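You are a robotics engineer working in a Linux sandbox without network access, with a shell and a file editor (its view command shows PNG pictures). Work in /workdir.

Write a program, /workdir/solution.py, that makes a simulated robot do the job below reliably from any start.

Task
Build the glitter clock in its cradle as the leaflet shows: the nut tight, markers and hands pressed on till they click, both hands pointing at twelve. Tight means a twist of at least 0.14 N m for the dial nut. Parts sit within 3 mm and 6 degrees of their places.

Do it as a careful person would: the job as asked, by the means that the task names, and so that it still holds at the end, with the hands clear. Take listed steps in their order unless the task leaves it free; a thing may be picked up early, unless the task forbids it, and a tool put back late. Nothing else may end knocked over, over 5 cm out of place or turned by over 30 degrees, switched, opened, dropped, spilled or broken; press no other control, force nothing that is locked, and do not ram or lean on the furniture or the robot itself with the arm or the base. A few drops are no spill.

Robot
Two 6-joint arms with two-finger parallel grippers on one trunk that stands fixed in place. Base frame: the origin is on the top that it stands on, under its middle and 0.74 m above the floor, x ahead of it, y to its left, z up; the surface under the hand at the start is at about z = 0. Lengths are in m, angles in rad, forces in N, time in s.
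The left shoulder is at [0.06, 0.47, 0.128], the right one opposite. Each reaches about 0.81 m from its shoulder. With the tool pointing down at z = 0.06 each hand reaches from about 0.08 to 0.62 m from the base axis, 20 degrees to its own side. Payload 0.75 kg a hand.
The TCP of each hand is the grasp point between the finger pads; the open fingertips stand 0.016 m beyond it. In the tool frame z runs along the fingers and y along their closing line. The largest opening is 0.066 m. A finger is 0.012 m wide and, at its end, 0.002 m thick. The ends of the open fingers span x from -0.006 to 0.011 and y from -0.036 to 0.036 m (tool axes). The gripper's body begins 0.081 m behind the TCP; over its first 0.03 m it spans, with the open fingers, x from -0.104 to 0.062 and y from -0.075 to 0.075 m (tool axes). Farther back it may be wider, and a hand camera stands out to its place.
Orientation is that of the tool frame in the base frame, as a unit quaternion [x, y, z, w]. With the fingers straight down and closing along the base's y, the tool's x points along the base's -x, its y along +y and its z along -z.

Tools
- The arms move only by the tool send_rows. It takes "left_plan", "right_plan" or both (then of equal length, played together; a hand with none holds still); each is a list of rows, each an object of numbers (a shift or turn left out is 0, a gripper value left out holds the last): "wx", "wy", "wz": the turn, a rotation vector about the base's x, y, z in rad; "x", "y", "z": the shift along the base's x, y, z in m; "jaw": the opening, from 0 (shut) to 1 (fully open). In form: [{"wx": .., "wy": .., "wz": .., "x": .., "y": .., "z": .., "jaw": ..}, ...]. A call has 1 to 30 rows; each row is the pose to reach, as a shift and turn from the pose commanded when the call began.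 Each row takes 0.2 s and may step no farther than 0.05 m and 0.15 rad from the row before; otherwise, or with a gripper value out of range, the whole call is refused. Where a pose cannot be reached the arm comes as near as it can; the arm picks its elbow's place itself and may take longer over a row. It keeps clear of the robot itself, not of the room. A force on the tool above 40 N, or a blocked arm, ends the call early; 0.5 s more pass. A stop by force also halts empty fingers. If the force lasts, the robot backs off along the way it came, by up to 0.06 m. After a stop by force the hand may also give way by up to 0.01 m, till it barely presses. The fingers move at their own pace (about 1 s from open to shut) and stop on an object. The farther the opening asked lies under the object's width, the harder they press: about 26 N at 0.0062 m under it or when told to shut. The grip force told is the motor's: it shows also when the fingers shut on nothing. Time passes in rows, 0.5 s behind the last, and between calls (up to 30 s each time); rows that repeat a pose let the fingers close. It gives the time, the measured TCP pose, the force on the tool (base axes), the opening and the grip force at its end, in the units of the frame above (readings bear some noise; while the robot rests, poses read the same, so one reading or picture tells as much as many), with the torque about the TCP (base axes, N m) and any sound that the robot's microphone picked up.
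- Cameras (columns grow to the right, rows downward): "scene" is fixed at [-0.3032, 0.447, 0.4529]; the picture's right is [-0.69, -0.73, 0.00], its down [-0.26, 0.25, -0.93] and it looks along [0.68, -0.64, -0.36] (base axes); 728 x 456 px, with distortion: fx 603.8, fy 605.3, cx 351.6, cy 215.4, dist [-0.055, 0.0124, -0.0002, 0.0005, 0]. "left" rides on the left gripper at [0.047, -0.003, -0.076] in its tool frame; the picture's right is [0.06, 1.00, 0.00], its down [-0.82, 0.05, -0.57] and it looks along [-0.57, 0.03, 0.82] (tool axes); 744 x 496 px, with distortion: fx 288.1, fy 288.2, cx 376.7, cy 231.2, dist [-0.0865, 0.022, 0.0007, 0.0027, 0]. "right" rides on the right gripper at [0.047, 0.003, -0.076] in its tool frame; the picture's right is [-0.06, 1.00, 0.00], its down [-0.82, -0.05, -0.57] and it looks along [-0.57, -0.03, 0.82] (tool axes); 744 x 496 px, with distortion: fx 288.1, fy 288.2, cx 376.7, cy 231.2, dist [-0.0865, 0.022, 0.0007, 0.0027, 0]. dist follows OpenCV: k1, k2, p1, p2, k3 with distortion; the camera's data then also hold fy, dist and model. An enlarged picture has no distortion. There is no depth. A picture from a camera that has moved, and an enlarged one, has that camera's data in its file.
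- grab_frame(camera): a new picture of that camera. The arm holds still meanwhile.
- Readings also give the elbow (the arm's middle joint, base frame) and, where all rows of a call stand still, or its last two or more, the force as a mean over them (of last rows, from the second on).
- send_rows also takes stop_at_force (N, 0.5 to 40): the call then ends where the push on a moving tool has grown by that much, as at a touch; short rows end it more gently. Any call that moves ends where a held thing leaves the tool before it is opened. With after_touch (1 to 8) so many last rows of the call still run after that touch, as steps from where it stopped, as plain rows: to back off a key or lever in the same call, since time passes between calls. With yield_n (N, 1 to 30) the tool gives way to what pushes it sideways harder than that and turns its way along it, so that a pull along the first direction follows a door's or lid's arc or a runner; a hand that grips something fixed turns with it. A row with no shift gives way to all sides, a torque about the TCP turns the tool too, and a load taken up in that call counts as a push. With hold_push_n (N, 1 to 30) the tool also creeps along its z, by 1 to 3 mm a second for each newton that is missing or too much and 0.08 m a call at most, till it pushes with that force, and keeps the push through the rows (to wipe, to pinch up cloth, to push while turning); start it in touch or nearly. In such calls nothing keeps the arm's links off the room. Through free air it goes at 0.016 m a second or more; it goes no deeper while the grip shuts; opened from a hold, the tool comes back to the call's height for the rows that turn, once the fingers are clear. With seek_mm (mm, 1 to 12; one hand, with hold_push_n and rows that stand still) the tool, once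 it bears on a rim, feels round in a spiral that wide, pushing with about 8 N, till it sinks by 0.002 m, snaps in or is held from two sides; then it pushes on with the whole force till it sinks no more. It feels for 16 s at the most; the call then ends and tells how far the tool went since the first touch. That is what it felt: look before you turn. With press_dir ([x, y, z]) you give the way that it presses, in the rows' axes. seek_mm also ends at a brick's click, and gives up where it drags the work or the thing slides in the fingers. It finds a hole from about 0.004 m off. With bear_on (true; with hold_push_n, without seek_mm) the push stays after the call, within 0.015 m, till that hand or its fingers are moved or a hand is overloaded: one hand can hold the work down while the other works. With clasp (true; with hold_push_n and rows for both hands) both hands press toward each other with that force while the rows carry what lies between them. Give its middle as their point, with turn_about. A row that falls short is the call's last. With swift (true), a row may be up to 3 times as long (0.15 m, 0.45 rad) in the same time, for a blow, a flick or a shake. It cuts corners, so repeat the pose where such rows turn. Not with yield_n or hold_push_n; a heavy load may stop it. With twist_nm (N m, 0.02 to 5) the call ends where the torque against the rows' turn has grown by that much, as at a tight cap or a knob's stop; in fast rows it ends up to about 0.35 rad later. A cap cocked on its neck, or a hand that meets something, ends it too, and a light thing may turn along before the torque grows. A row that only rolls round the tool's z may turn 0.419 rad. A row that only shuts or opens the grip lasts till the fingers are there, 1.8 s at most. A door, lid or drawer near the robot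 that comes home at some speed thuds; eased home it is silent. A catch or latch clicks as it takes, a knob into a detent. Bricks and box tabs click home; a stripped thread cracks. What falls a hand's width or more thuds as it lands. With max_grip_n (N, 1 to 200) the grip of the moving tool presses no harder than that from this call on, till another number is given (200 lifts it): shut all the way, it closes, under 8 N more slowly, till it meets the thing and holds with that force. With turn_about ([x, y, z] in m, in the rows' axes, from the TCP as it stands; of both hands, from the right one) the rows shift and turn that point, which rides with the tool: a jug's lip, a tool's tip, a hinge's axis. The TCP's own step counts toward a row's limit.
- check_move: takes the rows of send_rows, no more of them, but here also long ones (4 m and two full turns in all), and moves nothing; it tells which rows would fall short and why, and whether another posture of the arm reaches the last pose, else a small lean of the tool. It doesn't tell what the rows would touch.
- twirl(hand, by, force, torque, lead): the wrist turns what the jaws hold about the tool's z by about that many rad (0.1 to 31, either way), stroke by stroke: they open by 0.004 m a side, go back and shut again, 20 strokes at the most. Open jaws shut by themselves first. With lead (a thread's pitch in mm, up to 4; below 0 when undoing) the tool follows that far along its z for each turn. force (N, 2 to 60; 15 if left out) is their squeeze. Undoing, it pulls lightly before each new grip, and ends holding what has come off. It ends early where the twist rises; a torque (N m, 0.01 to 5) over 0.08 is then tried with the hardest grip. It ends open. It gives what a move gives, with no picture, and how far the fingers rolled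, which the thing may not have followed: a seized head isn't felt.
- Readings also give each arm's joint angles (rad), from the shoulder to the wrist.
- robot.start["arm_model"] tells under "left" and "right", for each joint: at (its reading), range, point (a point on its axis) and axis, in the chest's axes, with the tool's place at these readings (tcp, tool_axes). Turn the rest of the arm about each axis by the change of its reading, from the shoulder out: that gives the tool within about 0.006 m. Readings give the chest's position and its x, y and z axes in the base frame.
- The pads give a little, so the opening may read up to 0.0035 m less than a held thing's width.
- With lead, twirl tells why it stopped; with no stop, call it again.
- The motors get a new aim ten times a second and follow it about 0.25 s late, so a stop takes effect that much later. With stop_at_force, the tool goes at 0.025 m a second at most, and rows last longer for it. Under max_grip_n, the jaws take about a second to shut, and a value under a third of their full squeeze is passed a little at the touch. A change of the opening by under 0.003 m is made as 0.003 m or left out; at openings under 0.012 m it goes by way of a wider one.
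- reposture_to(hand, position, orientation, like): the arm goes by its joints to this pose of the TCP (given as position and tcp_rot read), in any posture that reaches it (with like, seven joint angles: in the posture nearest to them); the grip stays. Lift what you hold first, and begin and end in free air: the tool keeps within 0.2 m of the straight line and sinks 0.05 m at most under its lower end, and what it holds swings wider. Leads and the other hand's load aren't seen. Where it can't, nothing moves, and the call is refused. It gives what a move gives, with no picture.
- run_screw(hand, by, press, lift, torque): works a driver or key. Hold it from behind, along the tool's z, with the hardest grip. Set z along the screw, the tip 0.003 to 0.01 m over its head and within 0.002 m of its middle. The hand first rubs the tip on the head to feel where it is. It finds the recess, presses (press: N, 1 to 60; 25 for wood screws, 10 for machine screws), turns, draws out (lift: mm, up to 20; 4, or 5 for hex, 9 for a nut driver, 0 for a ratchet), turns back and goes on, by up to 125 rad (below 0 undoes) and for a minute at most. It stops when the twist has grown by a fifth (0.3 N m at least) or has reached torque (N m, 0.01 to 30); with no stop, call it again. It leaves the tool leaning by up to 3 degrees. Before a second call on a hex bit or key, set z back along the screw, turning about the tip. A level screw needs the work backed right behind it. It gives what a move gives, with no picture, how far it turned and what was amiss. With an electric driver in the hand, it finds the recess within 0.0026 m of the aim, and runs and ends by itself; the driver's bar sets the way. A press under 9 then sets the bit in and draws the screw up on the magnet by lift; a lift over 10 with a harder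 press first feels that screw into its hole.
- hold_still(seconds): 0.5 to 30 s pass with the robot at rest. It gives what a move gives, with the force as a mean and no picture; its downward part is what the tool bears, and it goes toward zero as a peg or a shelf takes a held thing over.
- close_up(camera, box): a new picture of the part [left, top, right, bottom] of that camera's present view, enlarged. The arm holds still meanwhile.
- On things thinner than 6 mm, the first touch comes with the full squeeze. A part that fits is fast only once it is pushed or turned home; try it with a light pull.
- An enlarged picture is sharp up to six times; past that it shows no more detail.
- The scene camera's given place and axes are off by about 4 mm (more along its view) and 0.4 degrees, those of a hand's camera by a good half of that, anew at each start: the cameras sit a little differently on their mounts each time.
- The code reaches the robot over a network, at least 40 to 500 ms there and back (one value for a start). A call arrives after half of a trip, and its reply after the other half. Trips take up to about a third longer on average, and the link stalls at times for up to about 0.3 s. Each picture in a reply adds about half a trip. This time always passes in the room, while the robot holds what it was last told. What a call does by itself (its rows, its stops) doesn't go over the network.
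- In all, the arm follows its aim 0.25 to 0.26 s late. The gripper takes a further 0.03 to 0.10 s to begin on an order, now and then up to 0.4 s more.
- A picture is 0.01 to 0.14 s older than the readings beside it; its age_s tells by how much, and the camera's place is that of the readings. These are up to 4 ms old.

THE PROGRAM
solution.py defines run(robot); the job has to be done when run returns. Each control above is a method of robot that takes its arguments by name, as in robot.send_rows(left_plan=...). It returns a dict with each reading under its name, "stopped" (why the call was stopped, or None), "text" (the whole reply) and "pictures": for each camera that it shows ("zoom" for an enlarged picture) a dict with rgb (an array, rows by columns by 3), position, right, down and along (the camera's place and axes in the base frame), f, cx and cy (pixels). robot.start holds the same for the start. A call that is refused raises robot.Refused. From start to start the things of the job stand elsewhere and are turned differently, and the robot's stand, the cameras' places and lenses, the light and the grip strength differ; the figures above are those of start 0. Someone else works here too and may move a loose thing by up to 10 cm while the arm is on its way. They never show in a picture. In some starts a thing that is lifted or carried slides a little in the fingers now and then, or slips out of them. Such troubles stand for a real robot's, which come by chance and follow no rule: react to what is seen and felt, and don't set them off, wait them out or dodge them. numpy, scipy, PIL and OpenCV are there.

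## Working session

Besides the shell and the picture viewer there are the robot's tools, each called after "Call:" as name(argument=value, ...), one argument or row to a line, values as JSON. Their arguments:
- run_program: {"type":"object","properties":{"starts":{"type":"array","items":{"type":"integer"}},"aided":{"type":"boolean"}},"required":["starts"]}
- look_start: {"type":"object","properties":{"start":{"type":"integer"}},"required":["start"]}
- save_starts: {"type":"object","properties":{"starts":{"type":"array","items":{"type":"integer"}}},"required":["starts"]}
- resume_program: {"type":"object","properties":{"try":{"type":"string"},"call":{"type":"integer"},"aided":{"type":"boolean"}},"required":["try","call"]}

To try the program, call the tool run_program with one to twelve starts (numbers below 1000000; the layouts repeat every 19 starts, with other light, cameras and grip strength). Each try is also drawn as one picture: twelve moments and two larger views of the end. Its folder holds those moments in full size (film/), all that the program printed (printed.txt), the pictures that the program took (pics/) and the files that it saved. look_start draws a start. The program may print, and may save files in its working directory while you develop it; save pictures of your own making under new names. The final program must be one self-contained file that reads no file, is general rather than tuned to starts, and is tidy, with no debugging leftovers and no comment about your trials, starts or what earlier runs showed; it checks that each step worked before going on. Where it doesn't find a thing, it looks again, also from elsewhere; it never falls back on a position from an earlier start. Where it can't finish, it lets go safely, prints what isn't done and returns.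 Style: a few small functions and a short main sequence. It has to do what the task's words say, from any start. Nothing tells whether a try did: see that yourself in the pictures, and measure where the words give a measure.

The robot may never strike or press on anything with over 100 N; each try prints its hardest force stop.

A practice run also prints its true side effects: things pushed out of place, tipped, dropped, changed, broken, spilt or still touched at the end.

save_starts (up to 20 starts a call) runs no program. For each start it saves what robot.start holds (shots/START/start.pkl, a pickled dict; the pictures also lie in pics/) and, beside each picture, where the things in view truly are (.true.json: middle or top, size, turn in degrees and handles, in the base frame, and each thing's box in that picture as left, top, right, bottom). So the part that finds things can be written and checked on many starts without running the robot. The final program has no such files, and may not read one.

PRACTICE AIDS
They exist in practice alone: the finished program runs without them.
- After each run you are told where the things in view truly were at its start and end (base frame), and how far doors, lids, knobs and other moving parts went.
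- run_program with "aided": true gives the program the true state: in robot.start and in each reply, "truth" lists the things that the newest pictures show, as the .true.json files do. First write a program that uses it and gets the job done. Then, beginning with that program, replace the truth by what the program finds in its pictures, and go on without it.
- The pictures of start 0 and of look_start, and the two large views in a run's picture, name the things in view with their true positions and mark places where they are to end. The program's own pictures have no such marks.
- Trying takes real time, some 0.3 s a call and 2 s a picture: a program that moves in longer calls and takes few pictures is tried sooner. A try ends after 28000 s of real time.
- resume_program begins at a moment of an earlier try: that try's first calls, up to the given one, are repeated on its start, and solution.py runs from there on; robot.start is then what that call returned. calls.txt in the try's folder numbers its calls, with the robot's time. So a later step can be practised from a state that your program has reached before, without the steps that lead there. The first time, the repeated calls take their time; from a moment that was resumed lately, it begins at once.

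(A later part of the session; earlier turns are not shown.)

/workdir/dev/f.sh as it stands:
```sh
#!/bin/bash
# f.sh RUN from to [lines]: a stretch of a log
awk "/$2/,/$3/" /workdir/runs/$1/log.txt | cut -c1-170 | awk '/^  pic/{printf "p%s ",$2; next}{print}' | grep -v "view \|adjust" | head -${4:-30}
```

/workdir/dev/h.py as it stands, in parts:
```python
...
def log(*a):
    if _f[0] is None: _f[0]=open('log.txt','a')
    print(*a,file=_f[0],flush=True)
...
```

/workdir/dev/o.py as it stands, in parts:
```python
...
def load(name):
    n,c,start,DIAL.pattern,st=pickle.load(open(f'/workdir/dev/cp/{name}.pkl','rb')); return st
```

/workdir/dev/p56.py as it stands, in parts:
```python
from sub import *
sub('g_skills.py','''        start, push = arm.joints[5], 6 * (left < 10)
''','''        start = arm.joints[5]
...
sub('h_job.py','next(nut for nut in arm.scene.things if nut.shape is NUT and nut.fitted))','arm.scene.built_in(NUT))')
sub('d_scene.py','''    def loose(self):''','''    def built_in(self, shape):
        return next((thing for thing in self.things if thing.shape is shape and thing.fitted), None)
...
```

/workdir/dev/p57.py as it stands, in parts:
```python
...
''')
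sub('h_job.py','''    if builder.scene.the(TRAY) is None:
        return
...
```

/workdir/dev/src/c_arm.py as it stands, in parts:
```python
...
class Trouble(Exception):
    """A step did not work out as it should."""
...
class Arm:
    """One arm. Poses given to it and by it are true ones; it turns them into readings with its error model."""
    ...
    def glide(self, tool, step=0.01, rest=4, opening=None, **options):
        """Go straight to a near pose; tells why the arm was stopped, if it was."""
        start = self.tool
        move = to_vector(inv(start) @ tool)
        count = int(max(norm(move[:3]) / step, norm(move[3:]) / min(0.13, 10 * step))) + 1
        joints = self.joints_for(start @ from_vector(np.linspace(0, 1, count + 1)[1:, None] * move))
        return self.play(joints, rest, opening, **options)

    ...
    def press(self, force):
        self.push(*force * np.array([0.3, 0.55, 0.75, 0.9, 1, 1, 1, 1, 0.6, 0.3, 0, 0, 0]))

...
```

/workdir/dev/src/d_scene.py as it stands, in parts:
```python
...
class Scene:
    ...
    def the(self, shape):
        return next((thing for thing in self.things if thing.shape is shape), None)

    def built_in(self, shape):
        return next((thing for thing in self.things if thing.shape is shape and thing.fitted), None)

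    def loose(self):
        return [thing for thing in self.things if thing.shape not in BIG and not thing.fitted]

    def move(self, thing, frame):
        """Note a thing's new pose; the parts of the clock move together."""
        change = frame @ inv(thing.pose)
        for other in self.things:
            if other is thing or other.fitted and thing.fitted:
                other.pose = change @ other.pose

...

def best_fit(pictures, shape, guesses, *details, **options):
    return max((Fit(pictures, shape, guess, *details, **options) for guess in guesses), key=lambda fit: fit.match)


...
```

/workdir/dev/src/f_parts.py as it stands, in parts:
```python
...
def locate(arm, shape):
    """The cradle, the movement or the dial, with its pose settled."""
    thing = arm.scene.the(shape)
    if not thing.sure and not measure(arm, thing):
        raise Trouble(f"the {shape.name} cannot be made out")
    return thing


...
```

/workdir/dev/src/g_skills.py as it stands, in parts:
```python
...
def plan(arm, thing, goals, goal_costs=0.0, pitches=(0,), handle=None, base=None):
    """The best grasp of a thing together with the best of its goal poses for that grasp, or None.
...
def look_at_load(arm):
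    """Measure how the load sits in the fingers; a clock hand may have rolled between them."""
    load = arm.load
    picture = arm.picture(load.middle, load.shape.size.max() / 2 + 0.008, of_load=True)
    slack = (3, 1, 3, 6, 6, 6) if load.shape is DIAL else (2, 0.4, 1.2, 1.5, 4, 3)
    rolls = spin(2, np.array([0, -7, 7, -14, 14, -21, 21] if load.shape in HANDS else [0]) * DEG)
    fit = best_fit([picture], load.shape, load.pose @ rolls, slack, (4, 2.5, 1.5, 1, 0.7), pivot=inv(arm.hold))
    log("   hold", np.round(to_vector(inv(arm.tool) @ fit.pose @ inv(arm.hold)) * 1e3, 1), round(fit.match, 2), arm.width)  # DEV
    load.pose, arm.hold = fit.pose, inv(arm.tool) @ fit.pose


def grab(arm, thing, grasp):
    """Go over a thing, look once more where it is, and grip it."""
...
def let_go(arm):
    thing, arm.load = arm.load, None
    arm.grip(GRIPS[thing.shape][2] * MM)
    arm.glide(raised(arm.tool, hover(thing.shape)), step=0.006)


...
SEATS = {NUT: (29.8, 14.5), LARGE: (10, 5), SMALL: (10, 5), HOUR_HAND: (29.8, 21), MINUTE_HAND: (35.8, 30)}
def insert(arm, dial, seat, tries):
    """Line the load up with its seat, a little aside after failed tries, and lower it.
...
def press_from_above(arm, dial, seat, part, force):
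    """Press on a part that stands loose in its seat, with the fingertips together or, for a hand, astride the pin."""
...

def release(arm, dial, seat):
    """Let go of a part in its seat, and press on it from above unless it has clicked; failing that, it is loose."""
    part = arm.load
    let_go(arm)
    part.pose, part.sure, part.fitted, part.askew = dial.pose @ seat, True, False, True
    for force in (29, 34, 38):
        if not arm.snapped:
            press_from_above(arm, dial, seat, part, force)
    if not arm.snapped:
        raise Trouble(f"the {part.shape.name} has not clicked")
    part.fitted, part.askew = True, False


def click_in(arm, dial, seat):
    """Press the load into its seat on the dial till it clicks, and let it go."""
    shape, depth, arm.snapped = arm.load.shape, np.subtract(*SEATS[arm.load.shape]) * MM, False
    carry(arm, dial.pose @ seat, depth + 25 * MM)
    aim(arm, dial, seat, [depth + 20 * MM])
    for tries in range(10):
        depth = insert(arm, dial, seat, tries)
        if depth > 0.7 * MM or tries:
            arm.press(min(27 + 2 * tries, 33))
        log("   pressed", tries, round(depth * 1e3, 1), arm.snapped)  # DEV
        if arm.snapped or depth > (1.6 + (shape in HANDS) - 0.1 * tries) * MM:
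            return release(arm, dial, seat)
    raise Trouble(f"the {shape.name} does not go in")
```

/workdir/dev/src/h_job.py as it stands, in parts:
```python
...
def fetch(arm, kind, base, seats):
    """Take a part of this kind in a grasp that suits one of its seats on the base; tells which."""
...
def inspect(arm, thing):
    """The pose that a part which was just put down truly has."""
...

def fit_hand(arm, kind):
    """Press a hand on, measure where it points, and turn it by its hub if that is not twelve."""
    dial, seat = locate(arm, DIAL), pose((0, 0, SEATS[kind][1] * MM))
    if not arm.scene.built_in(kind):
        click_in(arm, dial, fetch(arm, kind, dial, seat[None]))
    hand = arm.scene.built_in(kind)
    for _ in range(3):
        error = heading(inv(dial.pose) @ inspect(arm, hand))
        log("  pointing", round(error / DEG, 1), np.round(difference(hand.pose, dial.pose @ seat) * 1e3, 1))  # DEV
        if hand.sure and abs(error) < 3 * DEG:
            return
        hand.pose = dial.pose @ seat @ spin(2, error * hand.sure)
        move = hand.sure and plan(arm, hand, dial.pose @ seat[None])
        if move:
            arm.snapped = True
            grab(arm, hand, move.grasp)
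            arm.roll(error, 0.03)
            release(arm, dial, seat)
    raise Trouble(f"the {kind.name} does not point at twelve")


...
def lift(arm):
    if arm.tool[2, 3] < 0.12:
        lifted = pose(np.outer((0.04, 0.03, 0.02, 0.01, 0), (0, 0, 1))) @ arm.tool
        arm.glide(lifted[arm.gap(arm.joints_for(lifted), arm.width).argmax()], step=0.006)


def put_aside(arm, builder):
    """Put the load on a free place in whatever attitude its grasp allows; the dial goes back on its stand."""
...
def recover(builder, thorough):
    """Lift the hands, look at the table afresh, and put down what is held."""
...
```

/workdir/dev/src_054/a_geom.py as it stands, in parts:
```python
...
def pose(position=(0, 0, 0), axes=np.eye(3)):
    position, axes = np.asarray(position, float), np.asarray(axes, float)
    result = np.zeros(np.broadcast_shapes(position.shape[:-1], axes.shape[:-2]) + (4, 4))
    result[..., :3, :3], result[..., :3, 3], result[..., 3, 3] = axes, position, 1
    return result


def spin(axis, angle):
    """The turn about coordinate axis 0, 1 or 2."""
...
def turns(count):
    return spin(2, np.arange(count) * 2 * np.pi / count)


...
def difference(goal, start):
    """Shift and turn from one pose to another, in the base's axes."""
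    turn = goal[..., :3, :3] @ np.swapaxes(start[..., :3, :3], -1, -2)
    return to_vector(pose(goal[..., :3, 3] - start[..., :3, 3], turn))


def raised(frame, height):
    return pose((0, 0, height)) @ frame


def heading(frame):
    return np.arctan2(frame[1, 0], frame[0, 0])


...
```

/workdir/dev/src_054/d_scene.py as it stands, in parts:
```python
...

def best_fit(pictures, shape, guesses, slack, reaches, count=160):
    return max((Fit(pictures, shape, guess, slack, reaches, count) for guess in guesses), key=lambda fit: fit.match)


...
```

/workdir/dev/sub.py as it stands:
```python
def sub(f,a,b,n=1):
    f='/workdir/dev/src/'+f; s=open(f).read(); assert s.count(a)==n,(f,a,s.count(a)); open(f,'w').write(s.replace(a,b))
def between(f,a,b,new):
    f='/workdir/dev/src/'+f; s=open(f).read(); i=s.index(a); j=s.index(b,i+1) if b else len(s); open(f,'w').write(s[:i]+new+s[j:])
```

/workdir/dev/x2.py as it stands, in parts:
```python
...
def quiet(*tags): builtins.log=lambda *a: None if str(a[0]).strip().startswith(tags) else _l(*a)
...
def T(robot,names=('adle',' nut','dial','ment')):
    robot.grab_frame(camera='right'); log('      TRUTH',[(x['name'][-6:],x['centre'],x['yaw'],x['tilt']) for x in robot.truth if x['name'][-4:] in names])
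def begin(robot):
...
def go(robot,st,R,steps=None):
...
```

```bash
cd /workdir; grep -E "TEST|TRUTH|stopped" runs/058_start28/log.txt | cut -c1-170
```

```text
      TRUTH [('k dial', [0.406, -0.218, 0.047], 62.0, 0), ('al nut', [0.405, -0.218, 0.056], 33.0, 0)]
  [335 send_rows] stopped in row 3 (right hand): the torque grew by the amount asked; the commanded pose is now the measured one []
TEST 0.1 True 0.019 0.03 -0.11
      TRUTH [('k dial', [0.406, -0.218, 0.047], 62.0, 0), ('al nut', [0.406, -0.218, 0.056], 33.0, 0)]
  [345 send_rows] stopped in row 4 (right hand): the torque grew by the amount asked; the commanded pose is now the measured one []
TEST 0.14 True 0.008 0.04 -0.11
      TRUTH [('k dial', [0.406, -0.218, 0.047], 63.0, 0), ('al nut', [0.406, -0.218, 0.056], 34.0, 0)]
  [353 send_rows] stopped in row 4 (right hand): the torque grew by the amount asked; the commanded pose is now the measured one []
TEST 0.18 True 0.01 0.0 -0.06
      TRUTH [('k dial', [0.406, -0.219, 0.047], 63.0, 0), ('al nut', [0.406, -0.218, 0.056], 34.0, 0)]
  [365 send_rows] stopped in row 4 (right hand): the torque grew by the amount asked; the commanded pose is now the measured one []
TEST 0.22 True 0.022 0.01 -0.05
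      TRUTH [('k dial', [0.406, -0.218, 0.047], 62.0, 0), ('al nut', [0.405, -0.218, 0.056], 33.0, 0)]
  [378 send_rows] stopped in row 7 (right hand): the torque grew by the amount asked; the commanded pose is now the measured one []
TEST 0.28 True 0.088 0.0 0.05
      TRUTH [('k dial', [0.406, -0.218, 0.047], 62.0, 0), ('al nut', [0.406, -0.218, 0.056], 32.0, 0)]
```

```bash
cat > /workdir/solution.py <<'EOF'
import sys; sys.path.insert(0,'/workdir/dev')
from x2 import *
cv2.setNumThreads(1); LIMIT[:]=2600,4000; quiet('settle')
def run(robot):
    robot,st,R,L=begin(robot)
    arm=R; dial=R.scene.the(DIAL)
    # the hour hand and the minute hand go on askew; the first one is not pressed at its first attempt
    real=Arm.press; n=[0]
    def weak(self,f):
        n[0]+=1
        if n[0]>4: real(self,f)
    for kind,off in((HOUR_HAND,-35),(MINUTE_HAND,20)):
        if kind is MINUTE_HAND: Arm.press=weak
        seat=pose((0,0,SEATS[kind][1]*MM))@spin(2,off*DEG)
        try: click_in(arm,dial,fetch(arm,kind,dial,seat[None])); arm.scene.built_in(kind).pose=dial.pose@seat@spin(2,-off*DEG)
        except Trouble as t: log('TROUBLE',t); recover(arm,False)
        go(robot,st,R,[17+(kind is MINUTE_HAND)])
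EOF
grep -h "CHECKPOINT s16" /workdir/runs/054_start25/log.txt; grep -h "CHECKPOINT s09" /workdir/runs/054_start21/log.txt
```

```text
CHECKPOINT s16 call 875 t 1567.4
CHECKPOINT s09 call 448 t 862.2
```

Call:
resume_program(
  try="054_start25",
  call=875,
  aided=true,
)

```text
start 25: the program ran to its end; ended at 2771 s after 595 calls; force stops 0; side effects: none; picture: runs/059_start25/film.png
truly, at the start (base frame, m): clock cradle middle [0.268, -0.194, 0.021], turned -90.0 degrees; clock movement middle [0.171, -0.347, 0.024], turned -84.0 degrees; glitter clock dial middle [0.332, -0.414, 0.05], turned -89.0 degrees; dial nut middle [0.376, -0.106, 0.005], turned 87.0 degrees; small hour marker middle [0.168, 0.054, 0.012], turned -85.0 degrees; small hour marker middle [0.217, 0.013, 0.012], turned -85.0 degrees; large hour marker middle [0.213, 0.058, 0.012], turned -85.0 degrees; small hour marker middle [0.262, 0.017, 0.012], turned -85.0 degrees; small hour marker middle [0.176, -0.036, 0.012], turned -85.0 degrees; large hour marker middle [0.225, -0.076, 0.012], turned -85.0 degrees; small hour marker middle [0.221, -0.032, 0.012], turned -85.0 degrees; large hour marker middle [0.266, -0.027, 0.012], turned -85.0 degrees; small hour marker middle [0.258, 0.062, 0.012], turned -85.0 degrees; large hour marker middle [0.172, 0.009, 0.012], turned -85.0 degrees; hour hand middle [0.372, -0.006, 0.004], turned 66.0 degrees; minute hand middle [0.344, 0.045, 0.004], turned -103.0 degrees
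truly, at the end (base frame, m): clock cradle middle [0.259, -0.213, 0.021], turned -44.0 degrees; clock movement middle [0.263, -0.21, 0.053], turned -45.0 degrees; glitter clock dial middle [0.259, -0.213, 0.047], turned -45.0 degrees; dial nut middle [0.259, -0.213, 0.056], turned 127.0 degrees; small hour marker middle [0.277, -0.15, 0.055], turned -4.0 degrees; small hour marker middle [0.242, -0.277, 0.055], turned -98.0 degrees; large hour marker middle [0.213, -0.166, 0.055], turned -56.0 degrees; small hour marker middle [0.195, -0.196, 0.055], turned -59.0 degrees; small hour marker middle [0.323, -0.197, 0.055], turned -106.0 degrees; large hour marker middle [0.306, -0.167, 0.055], turned 81.0 degrees; small hour marker middle [0.276, -0.277, 0.055], turned -9.0 degrees; small hour marker middle [0.195, -0.23, 0.055], turned -143.0 degrees; large hour marker middle [0.305, -0.26, 0.055], turned 104.0 degrees; small hour marker middle [0.242, -0.149, 0.055], turned 134.0 degrees; small hour marker middle [0.323, -0.231, 0.055], turned -151.0 degrees; large hour marker middle [0.212, -0.26, 0.055], turned -143.0 degrees
Trouble with the hour hand: the hour hand does not point at twelve
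Trouble with the hour hand: the hour hand does not point at twelve
Trouble with the hour hand: the hour hand does not point at twelve
Trouble with the hour hand: the hour hand does not point at twelve
Trouble with the hour hand: the hour hand does not point at twelve
Trouble with the hour hand: the hour hand does not point at twelve
```

```bash
cd /workdir; dev/f.sh 059_start25 "RESTORED" "xxx" 150 | grep -v "sight\|recognise" | cut -c1-130
```

```text
RESTORED /workdir/dev/cp/054_start25_s16.npy 0.0007000000000000617
  examined hour hand [373.6  -7.4   5.1] 66 0.82
  plan hour hand right 2.7 1.8
p5    hover [ -0.3  -0.1   0.1   1.2   1.3  -1.5] 0.76
   down [ -1.3  -1.2   0.1   0.1   1.8   0.4]
   gripped 0.0148 [  0.8   0.5   5.2   1.1  -2.5   2.1]
p6    hold [ -0.3  -0.1  -0.5   0.8 -30.1 -14.7] 0.88 0.0148
p7    hold [ -0.1   0.3   0.2  -3.6   0.0 -11.1] 0.79 0.0148
p9    hold [  0.3   0.0  -0.1   1.4  13.7   9.7] 0.94 0.0148
   lower [  0.4   0.2  -0.4   0.0  -0.4  -3.9] [ -2.3  -1.7   0.2]
  [911 send_rows] None ['heard: snap']
   pressed 0 8.4 True
STEP the hour hand 0 t 1637.7 call 913
p11 p12   inspected hour hand [  0.1  -0.4   0.2   5.1  -9.8 -613.2] 0.6
  pointing -35.1 [  0.1  -0.4   0.2   5.1  -9.8 -613.2]
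  plan hour hand right 1.3 0.7
p13    hover [  0.2  -0.5   0.2  -1.1  -0.9  -1.0] 0.83
   down [ -0.2   0.9  -0.3  -0.2   1.5  -1.5]
   gripped 0.0148 [  0.0   0.7  -0.3  -0.9  -0.3   1.2]
p14 p15   inspected hour hand [ -0.4  -0.8  -0.0   8.9 -14.8 -550.8] 0.51
  pointing -31.6 [ -0.4  -0.8  -0.0   8.9 -14.8 -550.8]
  plan hour hand right 1.3 0.7
p16    hover [ -0.4  -1.1   0.1  -1.8  -1.3  -1.5] 0.83
   down [ -0.3  -0.9   0.2  -5.0  -0.1  -7.0]
   gripped 0.0148 [ -0.6  -0.3   0.2  -2.5   1.1  -7.0]
p17 p18   inspected hour hand [ -1.6  -2.2  -0.1   8.5  -9.7 -514.8] 0.67
  pointing -29.5 [ -1.6  -2.2  -0.1   8.5  -9.7 -514.8]
  plan hour hand right 1.3 0.7
p19    hover [ -1.5  -2.3   0.1  -1.7  -0.7  -0.4] 0.84
   down [  0.9  -0.1  -0.9  -1.6  -1.8   0.3]
   gripped 0.0148 [  0.3  -0.3  -0.8  -0.4   2.0   2.1]
TROUBLE the hour hand the hour hand does not point at twelve
p20 p21 p22 p23 p24 p25 p26 p27 STEP the hour hand 1 t 1762.0 call 975
p28 p29 p30 p31   measured dial [264.4 -200.8  42.0] -86.2 0.82
p32 p33   inspected hour hand [  0.5   0.1   0.1  -8.1 -12.4 -614.2] 0.57
  pointing -35.2 [  0.5   0.1   0.1  -8.1 -12.4 -614.2]
  plan hour hand right 1.3 0.7
p34    hover [  0.2   0.2   0.1  -0.5  -0.9   3.3] 0.85
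   down [  1.1   0.6  -1.9   0.9   2.5   3.8]
   gripped 0.0148 [  0.7  -0.3  -2.6  -1.0   3.1   3.8]
p35 p36   inspected hour hand [ -0.7  -1.4   0.3  17.4 -17.6 -531.1] 0.6
  pointing -30.4 [ -0.7  -1.4   0.3  17.4 -17.6 -531.1]
  plan hour hand right 1.3 0.7
p37    hover [ -0.7  -1.6   0.1  -1.7  -1.1   4.3] 0.86
   down [  0.1  -0.7   0.7   0.5  -0.6   5.0]
   gripped 0.0148 [  0.2  -1.1   0.9  -2.0  -2.1   5.0]
p38 p39   inspected hour hand [ -1.6  -2.2   0.1  10.0  -2.7 -491.7] 0.71
  pointing -28.2 [ -1.6  -2.2   0.1  10.0  -2.7 -491.7]
  plan hour hand right 1.3 0.7
p40    hover [ -1.4  -2.4   0.1  -1.3  -1.4   1.2] 0.86
   down [ -0.8   0.4   1.7   6.7   2.4   1.8]
   gripped 0.0148 [ -0.7   0.2   1.8   4.2   0.9   1.7]
TROUBLE the hour hand the hour hand does not point at twelve
  offset [ -0.7  -3.0]
p60 p61 p62 STEP the hour hand 2 t 1951.7 call 1068
p63 p64 p65 p66   measured dial [262.2 -203.7  41.6] -77.4 0.79
p67 p68   inspected hour hand [  0.2   0.3   0.8  -0.1   4.3 -609.3] 0.73
  pointing -34.9 [  0.2   0.3   0.8  -0.1   4.3 -609.3]
  plan hour hand right 1.3 0.7
p69    hover [  0.8   0.1   0.1  -1.8  -1.3  -0.4] 0.85
   down [  3.2  -0.1   0.8   4.6  -5.8  -3.4]
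   gripped 0.0148 [ -0.9  -0.3   0.2   0.5   3.2  -3.4]
p70 p71   inspected hour hand [  0.1  -0.1   0.5 -10.8   9.0 -602.8] 0.53
  pointing -34.5 [  0.1  -0.1   0.5 -10.8   9.0 -602.8]
  plan hour hand right 1.3 0.7
p72    hover [  0.6  -0.2   0.2  -1.8  -1.9   0.7] 0.85
   down [  1.6  -0.6  -0.5   4.7  -5.2  -4.6]
   gripped 0.0148 [ -0.3   0.1  -0.2  -3.4   4.7  -0.9]
p73 p74   inspected hour hand [ -0.6  -2.1   0.6   1.6   0.0 -485.4] 0.71
  pointing -27.8 [ -0.6  -2.1   0.6   1.6   0.0 -485.4]
  plan hour hand right 1.3 0.7
p75    hover [ -0.1  -2.0   0.2  -1.8  -2.3   0.3] 0.84
   down [ -1.1  -0.6  -0.2  -3.2  -0.5   0.6]
   gripped 0.0148 [ -1.2  -0.2  -0.2  -0.9   1.2   0.6]
TROUBLE the hour hand the hour hand does not point at twelve
p76 p77 p78 p79 p80 p81 p82 p83 STEP the hour hand 3 t 2089.1 call 1134
p84 p85 p86 p87   measured dial [261.0 -206.5  41.6] -67.8 0.81
p88 p89   inspected hour hand [  0.4   0.2   0.9  22.3 -13.0 -617.2] 0.66
  pointing -35.4 [  0.4   0.2   0.9  22.3 -13.0 -617.2]
  plan hour hand right 1.3 0.7
p90    hover [  0.4   0.2   0.2  -2.6  -2.1   7.8] 0.87
   down [ -0.5  -0.2  -0.2  -2.3  -1.0   1.5]
   gripped 0.0148 [ -0.4  -0.4   0.2  -4.0   1.3   3.4]
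p91 p92   inspected hour hand [ -0.2  -1.6   0.9   1.0  -3.7 -518.0] 0.68
  pointing -29.7 [ -0.2  -1.6   0.9   1.0  -3.7 -518.0]
  plan hour hand right 1.3 0.7
p93    hover [  0.2  -1.7   0.2  -1.6  -2.2   1.5] 0.87
   down [ -0.2  -1.6   1.2   0.4   1.4  -4.7]
   gripped 0.0148 [  0.6  -0.2  -0.8   0.3  -0.6  -0.6]
p94 p95   inspected hour hand [ -0.5  -2.8   0.6 -23.4  -3.2 -464.3] 0.7
  pointing -26.6 [ -0.5  -2.8   0.6 -23.4  -3.2 -464.3]
  plan hour hand right 1.3 0.7
p96    hover [ -0.0  -2.7   0.1  -1.1  -2.2  -2.3] 0.87
   down [  0.1  -0.1  -0.4  -2.7  -4.1   3.7]
   gripped 0.0148 [ -0.2  -0.0  -0.4   1.6   1.6   3.7]
TROUBLE the hour hand the hour hand does not point at twelve
p97 p98 p99 p100 p101 p102 p103 p104 STEP the hour hand 4 t 2225.5 call 1198
p105 p106 p107 p108   measured dial [259.9 -210.6  41.7] -57.7 0.81
p109 p110   inspected hour hand [  0.0  -0.1   0.5 -43.9  -7.3 -603.4] 0.61
  pointing -34.6 [  0.0  -0.1   0.5 -43.9  -7.3 -603.4]
  plan hour hand right 1.3 0.7
p111    hover [  0.5   0.0   0.2  -0.7  -1.6  -5.8] 0.87
   down [  1.2   1.8   0.2   0.1   1.2   1.8]
   gripped 0.0148 [  0.1  -0.3   0.9  -0.0  -2.8  -0.2]
p112 p113   inspected hour hand [  0.4   0.1   0.5 -42.5 -12.1 -600.6] 0.67
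  pointing -34.4 [  0.4   0.1   0.5 -42.5 -12.1 -600.6]
  plan hour hand right 1.3 0.7
p114    hover [  0.7   0.1   0.2  -1.5  -1.9  -5.8] 0.87
   down [  1.2   1.5   1.0   0.7  -2.5  -1.0]
   gripped 0.0148 [ -0.4   0.0  -0.3   2.9   1.5  -0.9]
p115 p116   inspected hour hand [  0.1  -1.0   0.6 -19.4  -6.5 -528.4] 0.65
  pointing -30.3 [  0.1  -1.0   0.6 -19.4  -6.5 -528.4]
  plan hour hand right 1.3 0.7
p117    hover [  0.6  -1.0   0.2  -0.9  -2.1  -2.6] 0.87
   down [ -1.6   0.4  -0.8  -4.0   0.3  -2.3]
   gripped 0.0148 [  1.2  -0.1   0.3   3.9  -1.6   3.7]
TROUBLE the hour hand the hour hand does not point at twelve
p118 p119 p120 p121 p122 p123 p124 p125 p126 p127 p128 STEP the hour hand 5 t 2384.5 call 1271
p129 p130 p131 p132   measured dial [259.7 -212.7  41.9] -52.3 0.82
p133 p134   inspected hour hand [  0.3  -0.0   0.3 -10.0  -5.7 -609.5] 0.66
  pointing -34.9 [  0.3  -0.0   0.3 -10.0  -5.7 -609.5]
  plan hour hand right 1.3 0.7
p135    hover [  0.2   0.0   0.1  -1.3  -1.6  -1.3] 0.88
   down [  0.4   0.6   1.7  -3.0  -6.5  -7.4]
   gripped 0.0148 [ -0.1   0.6   1.6  -1.0  -2.5  -7.4]
p136 p137   inspected hour hand [  0.1   0.1   0.5 -25.8  -9.7 -605.0] 0.7
  pointing -34.7 [  0.1   0.1   0.5 -25.8  -9.7 -605.0]
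  plan hour hand right 1.3 0.7
p138    hover [  0.4   0.4   0.2  -0.6  -1.2  -3.5] 0.86
   down [  0.0   0.6   1.0   2.2   1.2   0.4]
   gripped 0.0148 [ -0.2   0.0   1.2  -1.8   1.2  -1.7]
p139 p140   inspected hour hand [  0.6  -0.5   0.3 -14.4  -7.0 -510.6] 0.69
  pointing -29.3 [  0.6  -0.5   0.3 -14.4  -7.0 -510.6]
  plan hour hand right 1.3 0.7
p141    hover [  0.9  -0.3   0.2  -0.4  -2.2  -0.4] 0.87
   down [ -0.2  -0.0  -0.2  -2.5   0.8  -7.1]
   gripped 0.0148 [  0.3   0.2  -0.3   1.6  -0.9  -5.0]
TROUBLE the hour hand the hour hand does not point at twelve
  cpu 66.2
FAILED the hour hand
STEP clear 0 t 2488.3 call 1314
  examined minute hand [346.3  43.5   4.9] -103 0.69
  plan minute hand right 2.5 2.1
p146    hover [  0.2  -0.2  -0.0  -0.4   2.3  -0.2] 0.8
   down [ -0.2   0.9  -1.0  -3.7   2.9  -0.3]
   gripped 0.0148 [ -0.4   1.0  -0.4  -3.4   4.9  -0.3]
```

```bash
cat > /workdir/solution.py <<'EOF'
import sys; sys.path.insert(0,'/workdir/dev')
from x2 import *
cv2.setNumThreads(1); LIMIT[:]=2600,4000; quiet('settle')
def run(robot):
    robot,st,R,L=begin(robot)
    arm=R; dial=R.scene.the(DIAL)
    for kind in (MINUTE_HAND,HOUR_HAND):
        hand=R.scene.built_in(kind); move=plan(arm,hand,hand.pose[None]); grab(arm,hand,move.grasp); arm.snapped=True
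        t=arm.tool
        for h in (2,4,6,9,14,20):
            arm.glide(raised(t,h*MM),step=.002); log('PULL',h,np.round(difference(arm.tool,t)*1e3,1),arm.force,arm.snapped,arm.width); T(robot,('dial','hand'))
            if not arm.snapped: break
        if arm.snapped: arm.glide(t); let_go(arm); return
        hand.fitted=False; lift(arm); put_aside(arm,arm)
EOF
grep -h "CHECKPOINT s19" /workdir/runs/054_start27/log.txt;  grep -B8 -A4 "heard: pop" /workdir/runs/054_start21/log.txt | cut -c1-150
```

```text
CHECKPOINT s19 call 1115 t 2397.8
```

Call:
resume_program(
  try="054_start27",
  call=1115,
  aided=true,
)

```text
start 27: the program ran to its end; ended at 2440 s after 22 calls; force stops 0; side effects: none; picture: runs/060_start27/film.png
truly, at the start (base frame, m): clock cradle middle [0.401, -0.193, 0.021], turned -159.0 degrees; clock movement middle [0.25, -0.206, 0.024], turned -105.0 degrees; glitter clock dial middle [0.351, -0.457, 0.05], turned -106.0 degrees; dial nut middle [0.422, -0.066, 0.005], turned 115.0 degrees; small hour marker middle [0.17, -0.03, 0.007], turned 93.0 degrees; small hour marker middle [0.308, 0.034, 0.012], turned -90.0 degrees; large hour marker middle [0.308, 0.079, 0.012], turned -90.0 degrees; small hour marker middle [0.353, 0.034, 0.012], turned -90.0 degrees; small hour marker middle [0.263, -0.011, 0.012], turned -90.0 degrees; large hour marker middle [0.24, -0.098, 0.008], turned -94.0 degrees; small hour marker middle [0.244, -0.267, 0.007], turned -19.0 degrees; small hour marker middle [0.308, -0.011, 0.012], turned -90.0 degrees; large hour marker middle [0.44, -0.011, 0.008], turned 125.0 degrees; small hour marker middle [0.517, 0.076, 0.007], turned 153.0 degrees; small hour marker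 middle [0.38, -0.063, 0.007], turned 43.0 degrees; large hour marker middle [0.15, 0.056, 0.008], turned 51.0 degrees
truly, at the end (base frame, m): clock cradle middle [0.399, -0.194, 0.021], turned -162.0 degrees; clock movement middle [0.399, -0.199, 0.058], turned -163.0 degrees; glitter clock dial middle [0.398, -0.194, 0.052], turned -163.0 degrees; dial nut middle [0.398, -0.194, 0.061], turned 54.0 degrees; small hour marker middle [0.353, -0.242, 0.055], turned -44.0 degrees; small hour marker middle [0.443, -0.146, 0.064], turned -160.0 degrees; large hour marker middle [0.461, -0.175, 0.065], turned -29.0 degrees; small hour marker middle [0.462, -0.209, 0.064], turned 53.0 degrees; small hour marker middle [0.334, -0.179, 0.055], turned -56.0 degrees; large hour marker middle [0.417, -0.257, 0.059], turned 164.0 degrees; small hour marker middle [0.383, -0.258, 0.057], turned 147.0 degrees; small hour marker middle [0.35, -0.149, 0.057], turned -179.0 degrees; large hour marker middle [0.379, -0.131, 0.06], turned 123.0 degrees; small hour marker middle [0.446, -0.239, 0.062], turned 100.0 degrees; small hour marker middle [0.413, -0.13, 0.063], turned -125.0 degrees; large hour marker middle [0.335, -0.213, 0.054], turned 33.0 degrees
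```

```bash
cd /workdir; dev/f.sh 060_start27 "RESTORED" "xxx" 150 | grep -v "sight\|recognise" | cut -c1-170; grep -l "heard: pop" runs/*/log.txt
```

```text
RESTORED /workdir/dev/cp/054_start27_s19.npy 0.0005999999999999756
  plan minute hand right 0.7 0.4
p1    hover [  0.7   0.1  -0.0   0.1  -0.4 -13.4] 0.69
   down [  0.0  -0.6  -0.8  -4.0   3.7   0.4]
   gripped 0.015 [  0.2  -0.4  -0.4  -2.3   2.6   0.4]
PULL 2 [ -0.0   0.1   1.5  -3.4   2.2  -0.2] [  3.7   3.0   0.5] True 0.015
      TRUTH [('k dial', [0.399, -0.194, 0.048], -162.0, 0)]
PULL 4 [ -0.3  -0.1   1.9  -3.4   2.2  -0.2] [  2.2   1.2   0.3] True 0.015
      TRUTH [('k dial', [0.399, -0.194, 0.049], -162.0, 0)]
PULL 6 [ -0.7  -0.5   5.2  -1.8   1.0  -0.4] [ -3.3  -2.0  -6.0] True 0.015
      TRUTH [('k dial', [0.399, -0.194, 0.052], -162.0, 0)]
PULL 9 [ -0.2  -0.6   8.4   1.1   1.6   1.1] [ -3.2  -2.5  -5.3] True 0.015
      TRUTH [('k dial', [0.399, -0.194, 0.056], -162.0, 0)]
PULL 14 [  0.2   0.1  14.2  -0.3  -0.3  -1.1] [ -0.8  -1.7  -6.0] True 0.015
      TRUTH [('k dial', [0.4, -0.193, 0.061], -162.0, 0)]
PULL 20 [  0.3   0.6  19.6   2.4   0.1  -1.4] [  2.8   2.7  -4.0] True 0.015
      TRUTH [('k dial', [0.399, -0.193, 0.067], -162.0, 0)]
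runs/051_start23/log.txt
runs/054_start24/log.txt
```

```bash
cd /workdir/dev; cat > p59.py <<'EOF'
from sub import *
sub('g_skills.py','''    rolls = spin(2, np.array([0, -7, 7, -14, 14, -21, 21] if load.shape in HANDS else [0]) * DEG)
    fit = best_fit([picture], load.shape, load.pose @ rolls, slack, (4, 2.5, 1.5, 1, 0.7), pivot=inv(arm.hold))
''','''    fits = [Fit([picture], load.shape, load.pose @ spin(2, roll * DEG), slack, (4, 2.5, 1.5, 1, 0.7), pivot=inv(arm.hold))
            for roll in ((0, -7, 7, -14, 14, -21, 21) if load.shape in HANDS else (0,))]
    fit = max(fits, key=lambda fit: fit.match + 0.1 * (fit is fits[0]))
''')
sub('d_scene.py','''def best_fit(pictures, shape, guesses, *details, **options):
    return max((Fit(pictures, shape, guess, *details, **options) for guess in guesses), key=lambda fit: fit.match)
''','''def best_fit(pictures, shape, guesses, slack, reaches, count=160):
    return max((Fit(pictures, shape, guess, slack, reaches, count) for guess in guesses), key=lambda fit: fit.match)
''')
between('g_skills.py','def release(arm','def click_in','''def straighten(arm, dial, seat, hand):
    """Turn a hand that is still loose on its pin to twelve: it may swing as the fingers let go."""
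    for _ in range(3):
        picture, goal = arm.picture(hand.middle, hand.shape.radius), dial.pose @ seat
        fit = best_fit([picture], hand.shape, goal @ turns(45), (2, 2, 3, 3, 3, 5), (4, 2, 1))
        error = heading(inv(goal) @ fit.pose) * (fit.match > 0.25)
        log("  loose hand", round(error / DEG, 1), np.round(difference(fit.pose, goal) * 1e3, 1), round(fit.match, 2))  # DEV
        hand.pose = fit.pose if error else goal
        move = abs(error) > 2.5 * DEG and not arm.snapped and plan(arm, hand, goal[None])
        if not move:
            return
        grab(arm, hand, move.grasp)
        arm.roll(error, 0.03)
        let_go(arm)


def release(arm, dial, seat):
    """Let go of a part in its seat, and press on it from above unless it has clicked; failing that, it is loose."""
    part = arm.load
    let_go(arm)
    for force in (29, 34, 38):
        if not arm.snapped and part.shape in HANDS:
            straighten(arm, dial, seat, part)
        part.pose, part.sure, part.askew = dial.pose @ seat, True, True
        if not arm.snapped:
            press_from_above(arm, dial, seat, part, force)
    if not arm.snapped:
        raise Trouble(f"the {part.shape.name} has not clicked")
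    part.fitted, part.askew = True, False


''')
between('h_job.py','def fit_hand(arm','STEPS = ','''def fit_hand(arm, kind):
    dial, seat = locate(arm, DIAL), pose((0, 0, SEATS[kind][1] * MM))
    if not arm.scene.built_in(kind):
        click_in(arm, dial, fetch(arm, kind, dial, seat[None]))
    hand = arm.scene.built_in(kind)
    error, hand.pose = heading(inv(dial.pose) @ inspect(arm, hand)), dial.pose @ seat
    log("  pointing", round(error / DEG, 1))  # DEV
    if not hand.sure or abs(error) > 5 * DEG:
        raise Trouble(f"the {kind.name} is not seen to point at twelve")


''')
EOF
python3 p59.py
cat > /workdir/solution.py <<'EOF'
import sys; sys.path.insert(0,'/workdir/dev')
from x2 import *
import g_skills
cv2.setNumThreads(1); LIMIT[:]=2600,4000; quiet('settle')
def run(robot):
    robot,st,R,L=begin(robot)
    arm=R; dial=R.scene.the(DIAL)
    real=Arm.press; n=[0]
    def weak(self,f):
        n[0]-=1
        if n[0]<0: real(self,f)
        elif self.load and self.load.shape in HANDS: self.roll(.3,.03)
    Arm.press=weak
    for step,skip in((16,4),(17,1),(18,4)):
        n[0]=skip; go(robot,st,R,[step])
EOF
grep -h "CHECKPOINT s15" /workdir/runs/054_start25/log.txt
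```

```text
CHECKPOINT s15 call 842 t 1510.8
```

Call:
resume_program(
  try="054_start25",
  call=842,
  aided=true,
)

```text
start 25: the program ran to its end; ended at 2359 s after 474 calls; force stops 0; side effects: none; picture: runs/061_start25/film.png
truly, at the start (base frame, m): clock cradle middle [0.268, -0.194, 0.021], turned -90.0 degrees; clock movement middle [0.171, -0.347, 0.024], turned -84.0 degrees; glitter clock dial middle [0.332, -0.414, 0.05], turned -89.0 degrees; dial nut middle [0.376, -0.106, 0.005], turned 87.0 degrees; small hour marker middle [0.168, 0.054, 0.012], turned -85.0 degrees; small hour marker middle [0.217, 0.013, 0.012], turned -85.0 degrees; large hour marker middle [0.213, 0.058, 0.012], turned -85.0 degrees; small hour marker middle [0.262, 0.017, 0.012], turned -85.0 degrees; small hour marker middle [0.176, -0.036, 0.012], turned -85.0 degrees; large hour marker middle [0.225, -0.076, 0.012], turned -85.0 degrees; small hour marker middle [0.221, -0.032, 0.012], turned -85.0 degrees; large hour marker middle [0.266, -0.027, 0.012], turned -85.0 degrees; small hour marker middle [0.258, 0.062, 0.012], turned -85.0 degrees; large hour marker middle [0.172, 0.009, 0.012], turned -85.0 degrees; hour hand middle [0.372, -0.006, 0.004], turned 66.0 degrees; minute hand middle [0.344, 0.045, 0.004], turned -103.0 degrees
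truly, at the end (base frame, m): clock cradle middle [0.267, -0.194, 0.021], turned -95.0 degrees; clock movement middle [0.272, -0.195, 0.053], turned -95.0 degrees; glitter clock dial middle [0.267, -0.195, 0.047], turned -95.0 degrees; dial nut middle [0.267, -0.195, 0.056], turned 77.0 degrees; small hour marker middle [0.327, -0.167, 0.055], turned -89.0 degrees; small hour marker middle [0.207, -0.222, 0.055], turned -148.0 degrees; large hour marker middle [0.273, -0.129, 0.055], turned -106.0 degrees; small hour marker middle [0.24, -0.135, 0.055], turned -109.0 degrees; small hour marker middle [0.321, -0.233, 0.055], turned -156.0 degrees; large hour marker middle [0.333, -0.201, 0.055], turned 31.0 degrees; small hour marker middle [0.229, -0.248, 0.055], turned -59.0 degrees; small hour marker middle [0.213, -0.156, 0.055], turned 167.0 degrees; large hour marker middle [0.261, -0.26, 0.055], turned 53.0 degrees; small hour marker middle [0.305, -0.141, 0.055], turned 84.0 degrees; small hour marker middle [0.294, -0.255, 0.055], turned 159.0 degrees; large hour marker middle [0.201, -0.188, 0.055], turned 167.0 degrees
Trouble with the marker at 11: the small marker has not clicked
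Trouble with the minute hand: the minute hand is not seen to point at twelve
Trouble with the minute hand: the minute hand is not seen to point at twelve
Trouble with the minute hand: the minute hand is not seen to point at twelve
Trouble with the minute hand: the minute hand is not seen to point at twelve
Trouble with the minute hand: the minute hand is not seen to point at twelve
Trouble with the minute hand: the minute hand is not seen to point at twelve
```

```bash
cd /workdir; dev/f.sh 061_start25 "RESTORED" "xxx" 150 | grep -v "sight\|recognise\|down\|hold" | cut -c1-130
```

```text
RESTORED /workdir/dev/cp/054_start25_s15.npy 0.0008000000000000229
STEP the marker at 11 0 t 1510.8 call 842
  examined small marker in a pocket [169.2  52.8  12.8] -137 0.77
  plan small marker in a pocket right 2.5 0.6
p5    hover [  0.0  -0.1   0.0   1.1  -2.2  -0.9] 0.83
   gripped 0.0117 [ -0.2  -0.5  -0.9  -3.7  -1.9   3.0]
   lower [  0.6   0.4   1.8   0.3   2.1  -7.4] [ -0.3  -0.6   1.0]
   pressed 0 3.2 False
   lower [ -0.2  -0.4   2.2  -1.1  -3.6   0.7] [ -2.0  -3.3  -1.4]
   lower [  0.8   0.4   1.9   3.1  -3.0  -5.1] [ -1.5  -2.1   2.9]
   lower [  1.6   1.7   1.4   7.7  -2.4  -2.0] [ -1.0  -2.6  -1.1]
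TROUBLE the marker at 11 the small marker has not clicked
p14 p15 p16 p17 p18 p19 p20 p21 STEP the marker at 11 1 t 1633.8 call 917
p22 p23 p24 p25   measured dial [267.8 -196.5  41.8] -94.7 0.88
  plan small marker right 2.2 1.4
  plan small marker left 13.6 8.8
p26    hover [  0.3   1.2   0.3  -6.7   3.2  -0.8] 0.8
   gripped 0.0113 [  0.3  -0.0   0.5   4.8  -1.8   2.3]
   lower [  0.6   0.1   0.6  -4.5  -0.8   1.9] [ -1.8  -2.7  -2.1]
  examined small marker [341.0 -80.3   8.9] -141 0.74
  plan small marker right 1.9 0.0
p33    hover [ -0.0   0.0   0.0  -0.2   1.9  -1.4] 0.69
   gripped 0.0117 [ -1.1  -0.5  -1.3   1.4   2.9   0.9]
   lower [  0.4   1.0   2.1   4.3  -2.8  -2.4] [ -0.7  -0.7  -0.4]
  [977 send_rows] None ['heard: snap']
   pressed 0 2.9 True
  cpu 14.7
CHECKPOINT s16 call 980 t 1749.5
STEP clear 0 t 1749.5 call 980
FINISHED 1754.1 981
STEP the hour hand 0 t 1754.1 call 981
  examined hour hand [373.3  -7.4   5.4] 66 0.87
  plan hour hand right 2.5 1.7
p43    hover [  0.2  -0.1   0.1  -0.4   0.3  -4.3] 0.76
   gripped 0.0148 [ -0.7  -0.7  -0.9   1.2  -1.6   0.3]
   lower [  0.1  -0.3   0.8  -0.7  -0.2 -18.1] [  0.1  -0.3  -1.6]
   pressed 0 7.2 False
p49   loose hand -16.4 [  0.2   0.1  -0.0   5.8  22.8 -285.6] 0.8
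  plan hour hand right 1.4 0.7
p50    hover [ -0.0   0.3   0.0   1.3   2.0  -1.2] 0.8
   gripped 0.0148 [  0.6   1.0  -0.5   4.6  -7.3  -0.4]
p51   loose hand -5.5 [  0.6   0.4   1.2  -3.0  14.1 -95.4] 0.82
  plan hour hand right 1.0 0.3
p52    hover [  0.2   0.4   0.0  -0.3   1.8   2.4] 0.78
   gripped 0.0148 [ -1.2   0.5  -1.0   4.4   4.0   0.8]
p53   loose hand -0.2 [  0.7   1.2   1.2  -1.4  29.7  -3.9] 0.83
   lower [  0.3   0.2   1.0   2.1  -1.9   0.7] [  0.6   0.5  -0.6]
  [1052 send_rows] None ['heard: snap']
p55 p56   inspected hour hand [ -0.0  -0.1  -0.1 -16.5   4.9  -1.2] 0.69
  pointing -0.1
  cpu 4.5
CHECKPOINT s17 call 1058 t 1890.7
STEP clear 0 t 1890.7 call 1058
FINISHED 1894.6 1059
STEP the minute hand 0 t 1894.6 call 1059
  examined minute hand [346.2  43.4   5.1] -103 0.76
  plan minute hand right 2.2 1.9
p61    hover [  0.3   0.0   0.0  -0.5   2.1   1.9] 0.82
   gripped 0.0148 [ -0.7  -0.7   1.6  -4.7   0.2   1.2]
   lower [  0.9   0.8   3.4   8.9  -3.8  -0.2] [  1.0  -0.1   2.9]
   pressed 0 2.4 False
   lower [  0.2   0.3   3.9  -0.8  -0.5   3.4] [ -1.7  -3.5  -2.5]
   pressed 1 1.9 False
   lower [  0.2   0.6  -0.2  -0.8  -2.5  -1.5] [ -1.7  -3.8  -1.7]
   pressed 2 6.0 False
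p71   loose hand -17.8 [  0.2  -0.0   0.9   3.7   4.2 -311.5] 0.59
  plan minute hand right 0.4 0.1
p72    hover [  0.1   0.1   0.1   0.6  -0.2  -2.6] 0.54
   gripped 0.0148 [  0.0  -0.3   0.9   5.4  -1.9   2.9]
p73   loose hand -1.1 [ -0.1  -0.2   1.3  11.1  -3.9 -19.1] 0.61
   lower [  0.7   0.5   0.4   1.8  -5.9  -1.1] [  2.1   1.8   1.0]
p75   loose hand -1.2 [  0.0  -0.1  -0.2  -1.8   2.1 -21.4] 0.51
   lower [ -0.3  -0.0   0.9   2.3   2.1   0.8] [ -2.2  -3.2  -3.2]
  [1142 send_rows] None ['heard: snap']
p77 p78   inspected minute hand [  0.2  -0.2   0.2  37.5 -12.2 -96.6] 0.56
  pointing -5.5
TROUBLE the minute hand the minute hand is not seen to point at twelve
p79 p80 p81 p82 p83 p84 p85 p86 STEP the minute hand 1 t 2069.2 call 1163
p87 p88 p89 p90   measured dial [267.8 -195.9  41.9] -95.6 0.81
p91 p92   inspected minute hand [  0.1   0.1  -0.0   1.5  -3.0 -92.9] 0.61
  pointing -5.3
TROUBLE the minute hand the minute hand is not seen to point at twelve
  offset [ -0.4  -2.8]
p112 p113 p114 STEP the minute hand 2 t 2171.8 call 1219
p115 p116 p117 p118   measured dial [267.9 -195.7  41.6] -95.6 0.76
p119 p120   inspected minute hand [ -0.0  -0.0   0.2 -13.4   3.7 -92.9] 0.64
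  pointing -5.3
TROUBLE the minute hand the minute hand is not seen to point at twelve
p121 p122 p123 p124 p125 p126 p127 p128 STEP the minute hand 3 t 2217.0 call 1245
p129 p130 p131 p132   measured dial [267.8 -195.9  42.1] -95.6 0.81
p133 p134   inspected minute hand [  0.0  -0.1   0.0 -12.9  -3.1 -92.5] 0.6
  pointing -5.3
TROUBLE the minute hand the minute hand is not seen to point at twelve
p135 p136 p137 p138 p139 p140 p141 p142 STEP the minute hand 4 t 2265.1 call 1271
p143 p144 p145 p146   measured dial [267.8 -195.8  42.0] -95.6 0.82
p147 p148   inspected minute hand [ -0.1   0.1  -0.5  -0.0   2.7 -93.5] 0.62
  pointing -5.4
TROUBLE the minute hand the minute hand is not seen to point at twelve
p149 p150 p151 p152 p153 p154 p155 p156 p157 p158 p159 STEP the minute hand 5 t 2332.4 call 1305
p160 p161 p162 p163   measured dial [267.8 -195.8  41.9] -95.6 0.82
p164 p165   inspected minute hand [ -0.1  -0.1   0.0  -9.1   2.7 -92.5] 0.6
  pointing -5.3
TROUBLE the minute hand the minute hand is not seen to point at twelve
  cpu 51.0
FAILED the minute hand
STEP clear 0 t 2355.0 call 1315
```

```bash
cd /workdir/dev; cat > p60.py <<'EOF'
from sub import *
between('g_skills.py','def straighten(arm','def release','''def grip_afresh(arm, dial, seat, hand):
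    """Take a hand that is still loose on its pin anew, turn it to twelve and press; it may swing as it is let go."""
    for count in range(3):
        picture, goal = arm.picture(hand.middle, hand.shape.radius), dial.pose @ seat
        fit = best_fit([picture], hand.shape, goal @ turns(45), (2, 2, 3, 3, 3, 5), (4, 2, 1))
        hand.pose = fit.pose if fit.match > 0.25 else goal
        log("  loose hand", np.round(difference(fit.pose, goal) * 1e3, 1), round(fit.match, 2))  # DEV
        move = plan(arm, hand, goal[None])
        if arm.snapped or not move or count and abs(heading(inv(goal) @ hand.pose)) < 2 * DEG:
            return
        grab(arm, hand, move.grasp)
        look_at_load(arm)
        arm.roll(heading(inv(goal) @ hand.pose), 0.03)
        arm.press(30)
        let_go(arm)


''')
sub('g_skills.py','straighten(arm, dial, seat, part)','grip_afresh(arm, dial, seat, part)')
sub('h_job.py','abs(error) > 5 * DEG','abs(error) > 6 * DEG')
EOF
python3 p60.py
cat > /workdir/solution.py <<'EOF'
import sys; sys.path.insert(0,'/workdir/dev')
from x2 import *
import g_skills
cv2.setNumThreads(1); LIMIT[:]=2600,4000; quiet('settle')
def run(robot):
    robot,st,R,L=begin(robot)
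    real=Arm.press; n=[0]
    def weak(self,f):
        n[0]-=1
        if n[0]<0: real(self,f)
        elif self.load and self.load.shape in HANDS: self.roll(.3,.03)
    Arm.press=weak
    for step,skip in((17,1),(18,2)):
        n[0]=skip; go(robot,st,R,[step])
EOF
grep -h "CHECKPOINT s16" /workdir/runs/054_start25/log.txt
```

```text
CHECKPOINT s16 call 875 t 1567.4
```

Call:
resume_program(
  try="054_start25",
  call=875,
  aided=true,
)

```text
start 25: the program ran to its end; ended at 1777 s after 117 calls; force stops 0; side effects: none; picture: runs/062_start25/film.png
truly, at the start (base frame, m): clock cradle middle [0.268, -0.194, 0.021], turned -90.0 degrees; clock movement middle [0.171, -0.347, 0.024], turned -84.0 degrees; glitter clock dial middle [0.332, -0.414, 0.05], turned -89.0 degrees; dial nut middle [0.376, -0.106, 0.005], turned 87.0 degrees; small hour marker middle [0.168, 0.054, 0.012], turned -85.0 degrees; small hour marker middle [0.217, 0.013, 0.012], turned -85.0 degrees; large hour marker middle [0.213, 0.058, 0.012], turned -85.0 degrees; small hour marker middle [0.262, 0.017, 0.012], turned -85.0 degrees; small hour marker middle [0.176, -0.036, 0.012], turned -85.0 degrees; large hour marker middle [0.225, -0.076, 0.012], turned -85.0 degrees; small hour marker middle [0.221, -0.032, 0.012], turned -85.0 degrees; large hour marker middle [0.266, -0.027, 0.012], turned -85.0 degrees; small hour marker middle [0.258, 0.062, 0.012], turned -85.0 degrees; large hour marker middle [0.172, 0.009, 0.012], turned -85.0 degrees; hour hand middle [0.372, -0.006, 0.004], turned 66.0 degrees; minute hand middle [0.344, 0.045, 0.004], turned -103.0 degrees
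truly, at the end (base frame, m): clock cradle middle [0.267, -0.196, 0.021], turned -95.0 degrees; clock movement middle [0.271, -0.197, 0.053], turned -95.0 degrees; glitter clock dial middle [0.266, -0.196, 0.047], turned -95.0 degrees; dial nut middle [0.266, -0.196, 0.056], turned 77.0 degrees; small hour marker middle [0.326, -0.169, 0.055], turned -54.0 degrees; small hour marker middle [0.206, -0.224, 0.055], turned -148.0 degrees; large hour marker middle [0.273, -0.13, 0.055], turned -106.0 degrees; small hour marker middle [0.239, -0.136, 0.055], turned -109.0 degrees; small hour marker middle [0.32, -0.234, 0.055], turned -156.0 degrees; large hour marker middle [0.332, -0.202, 0.055], turned 31.0 degrees; small hour marker middle [0.228, -0.25, 0.055], turned -59.0 degrees; small hour marker middle [0.213, -0.158, 0.055], turned 167.0 degrees; large hour marker middle [0.26, -0.262, 0.055], turned 54.0 degrees; small hour marker middle [0.305, -0.142, 0.055], turned 84.0 degrees; small hour marker middle [0.294, -0.256, 0.055], turned 159.0 degrees; large hour marker middle [0.201, -0.19, 0.055], turned 167.0 degrees
```

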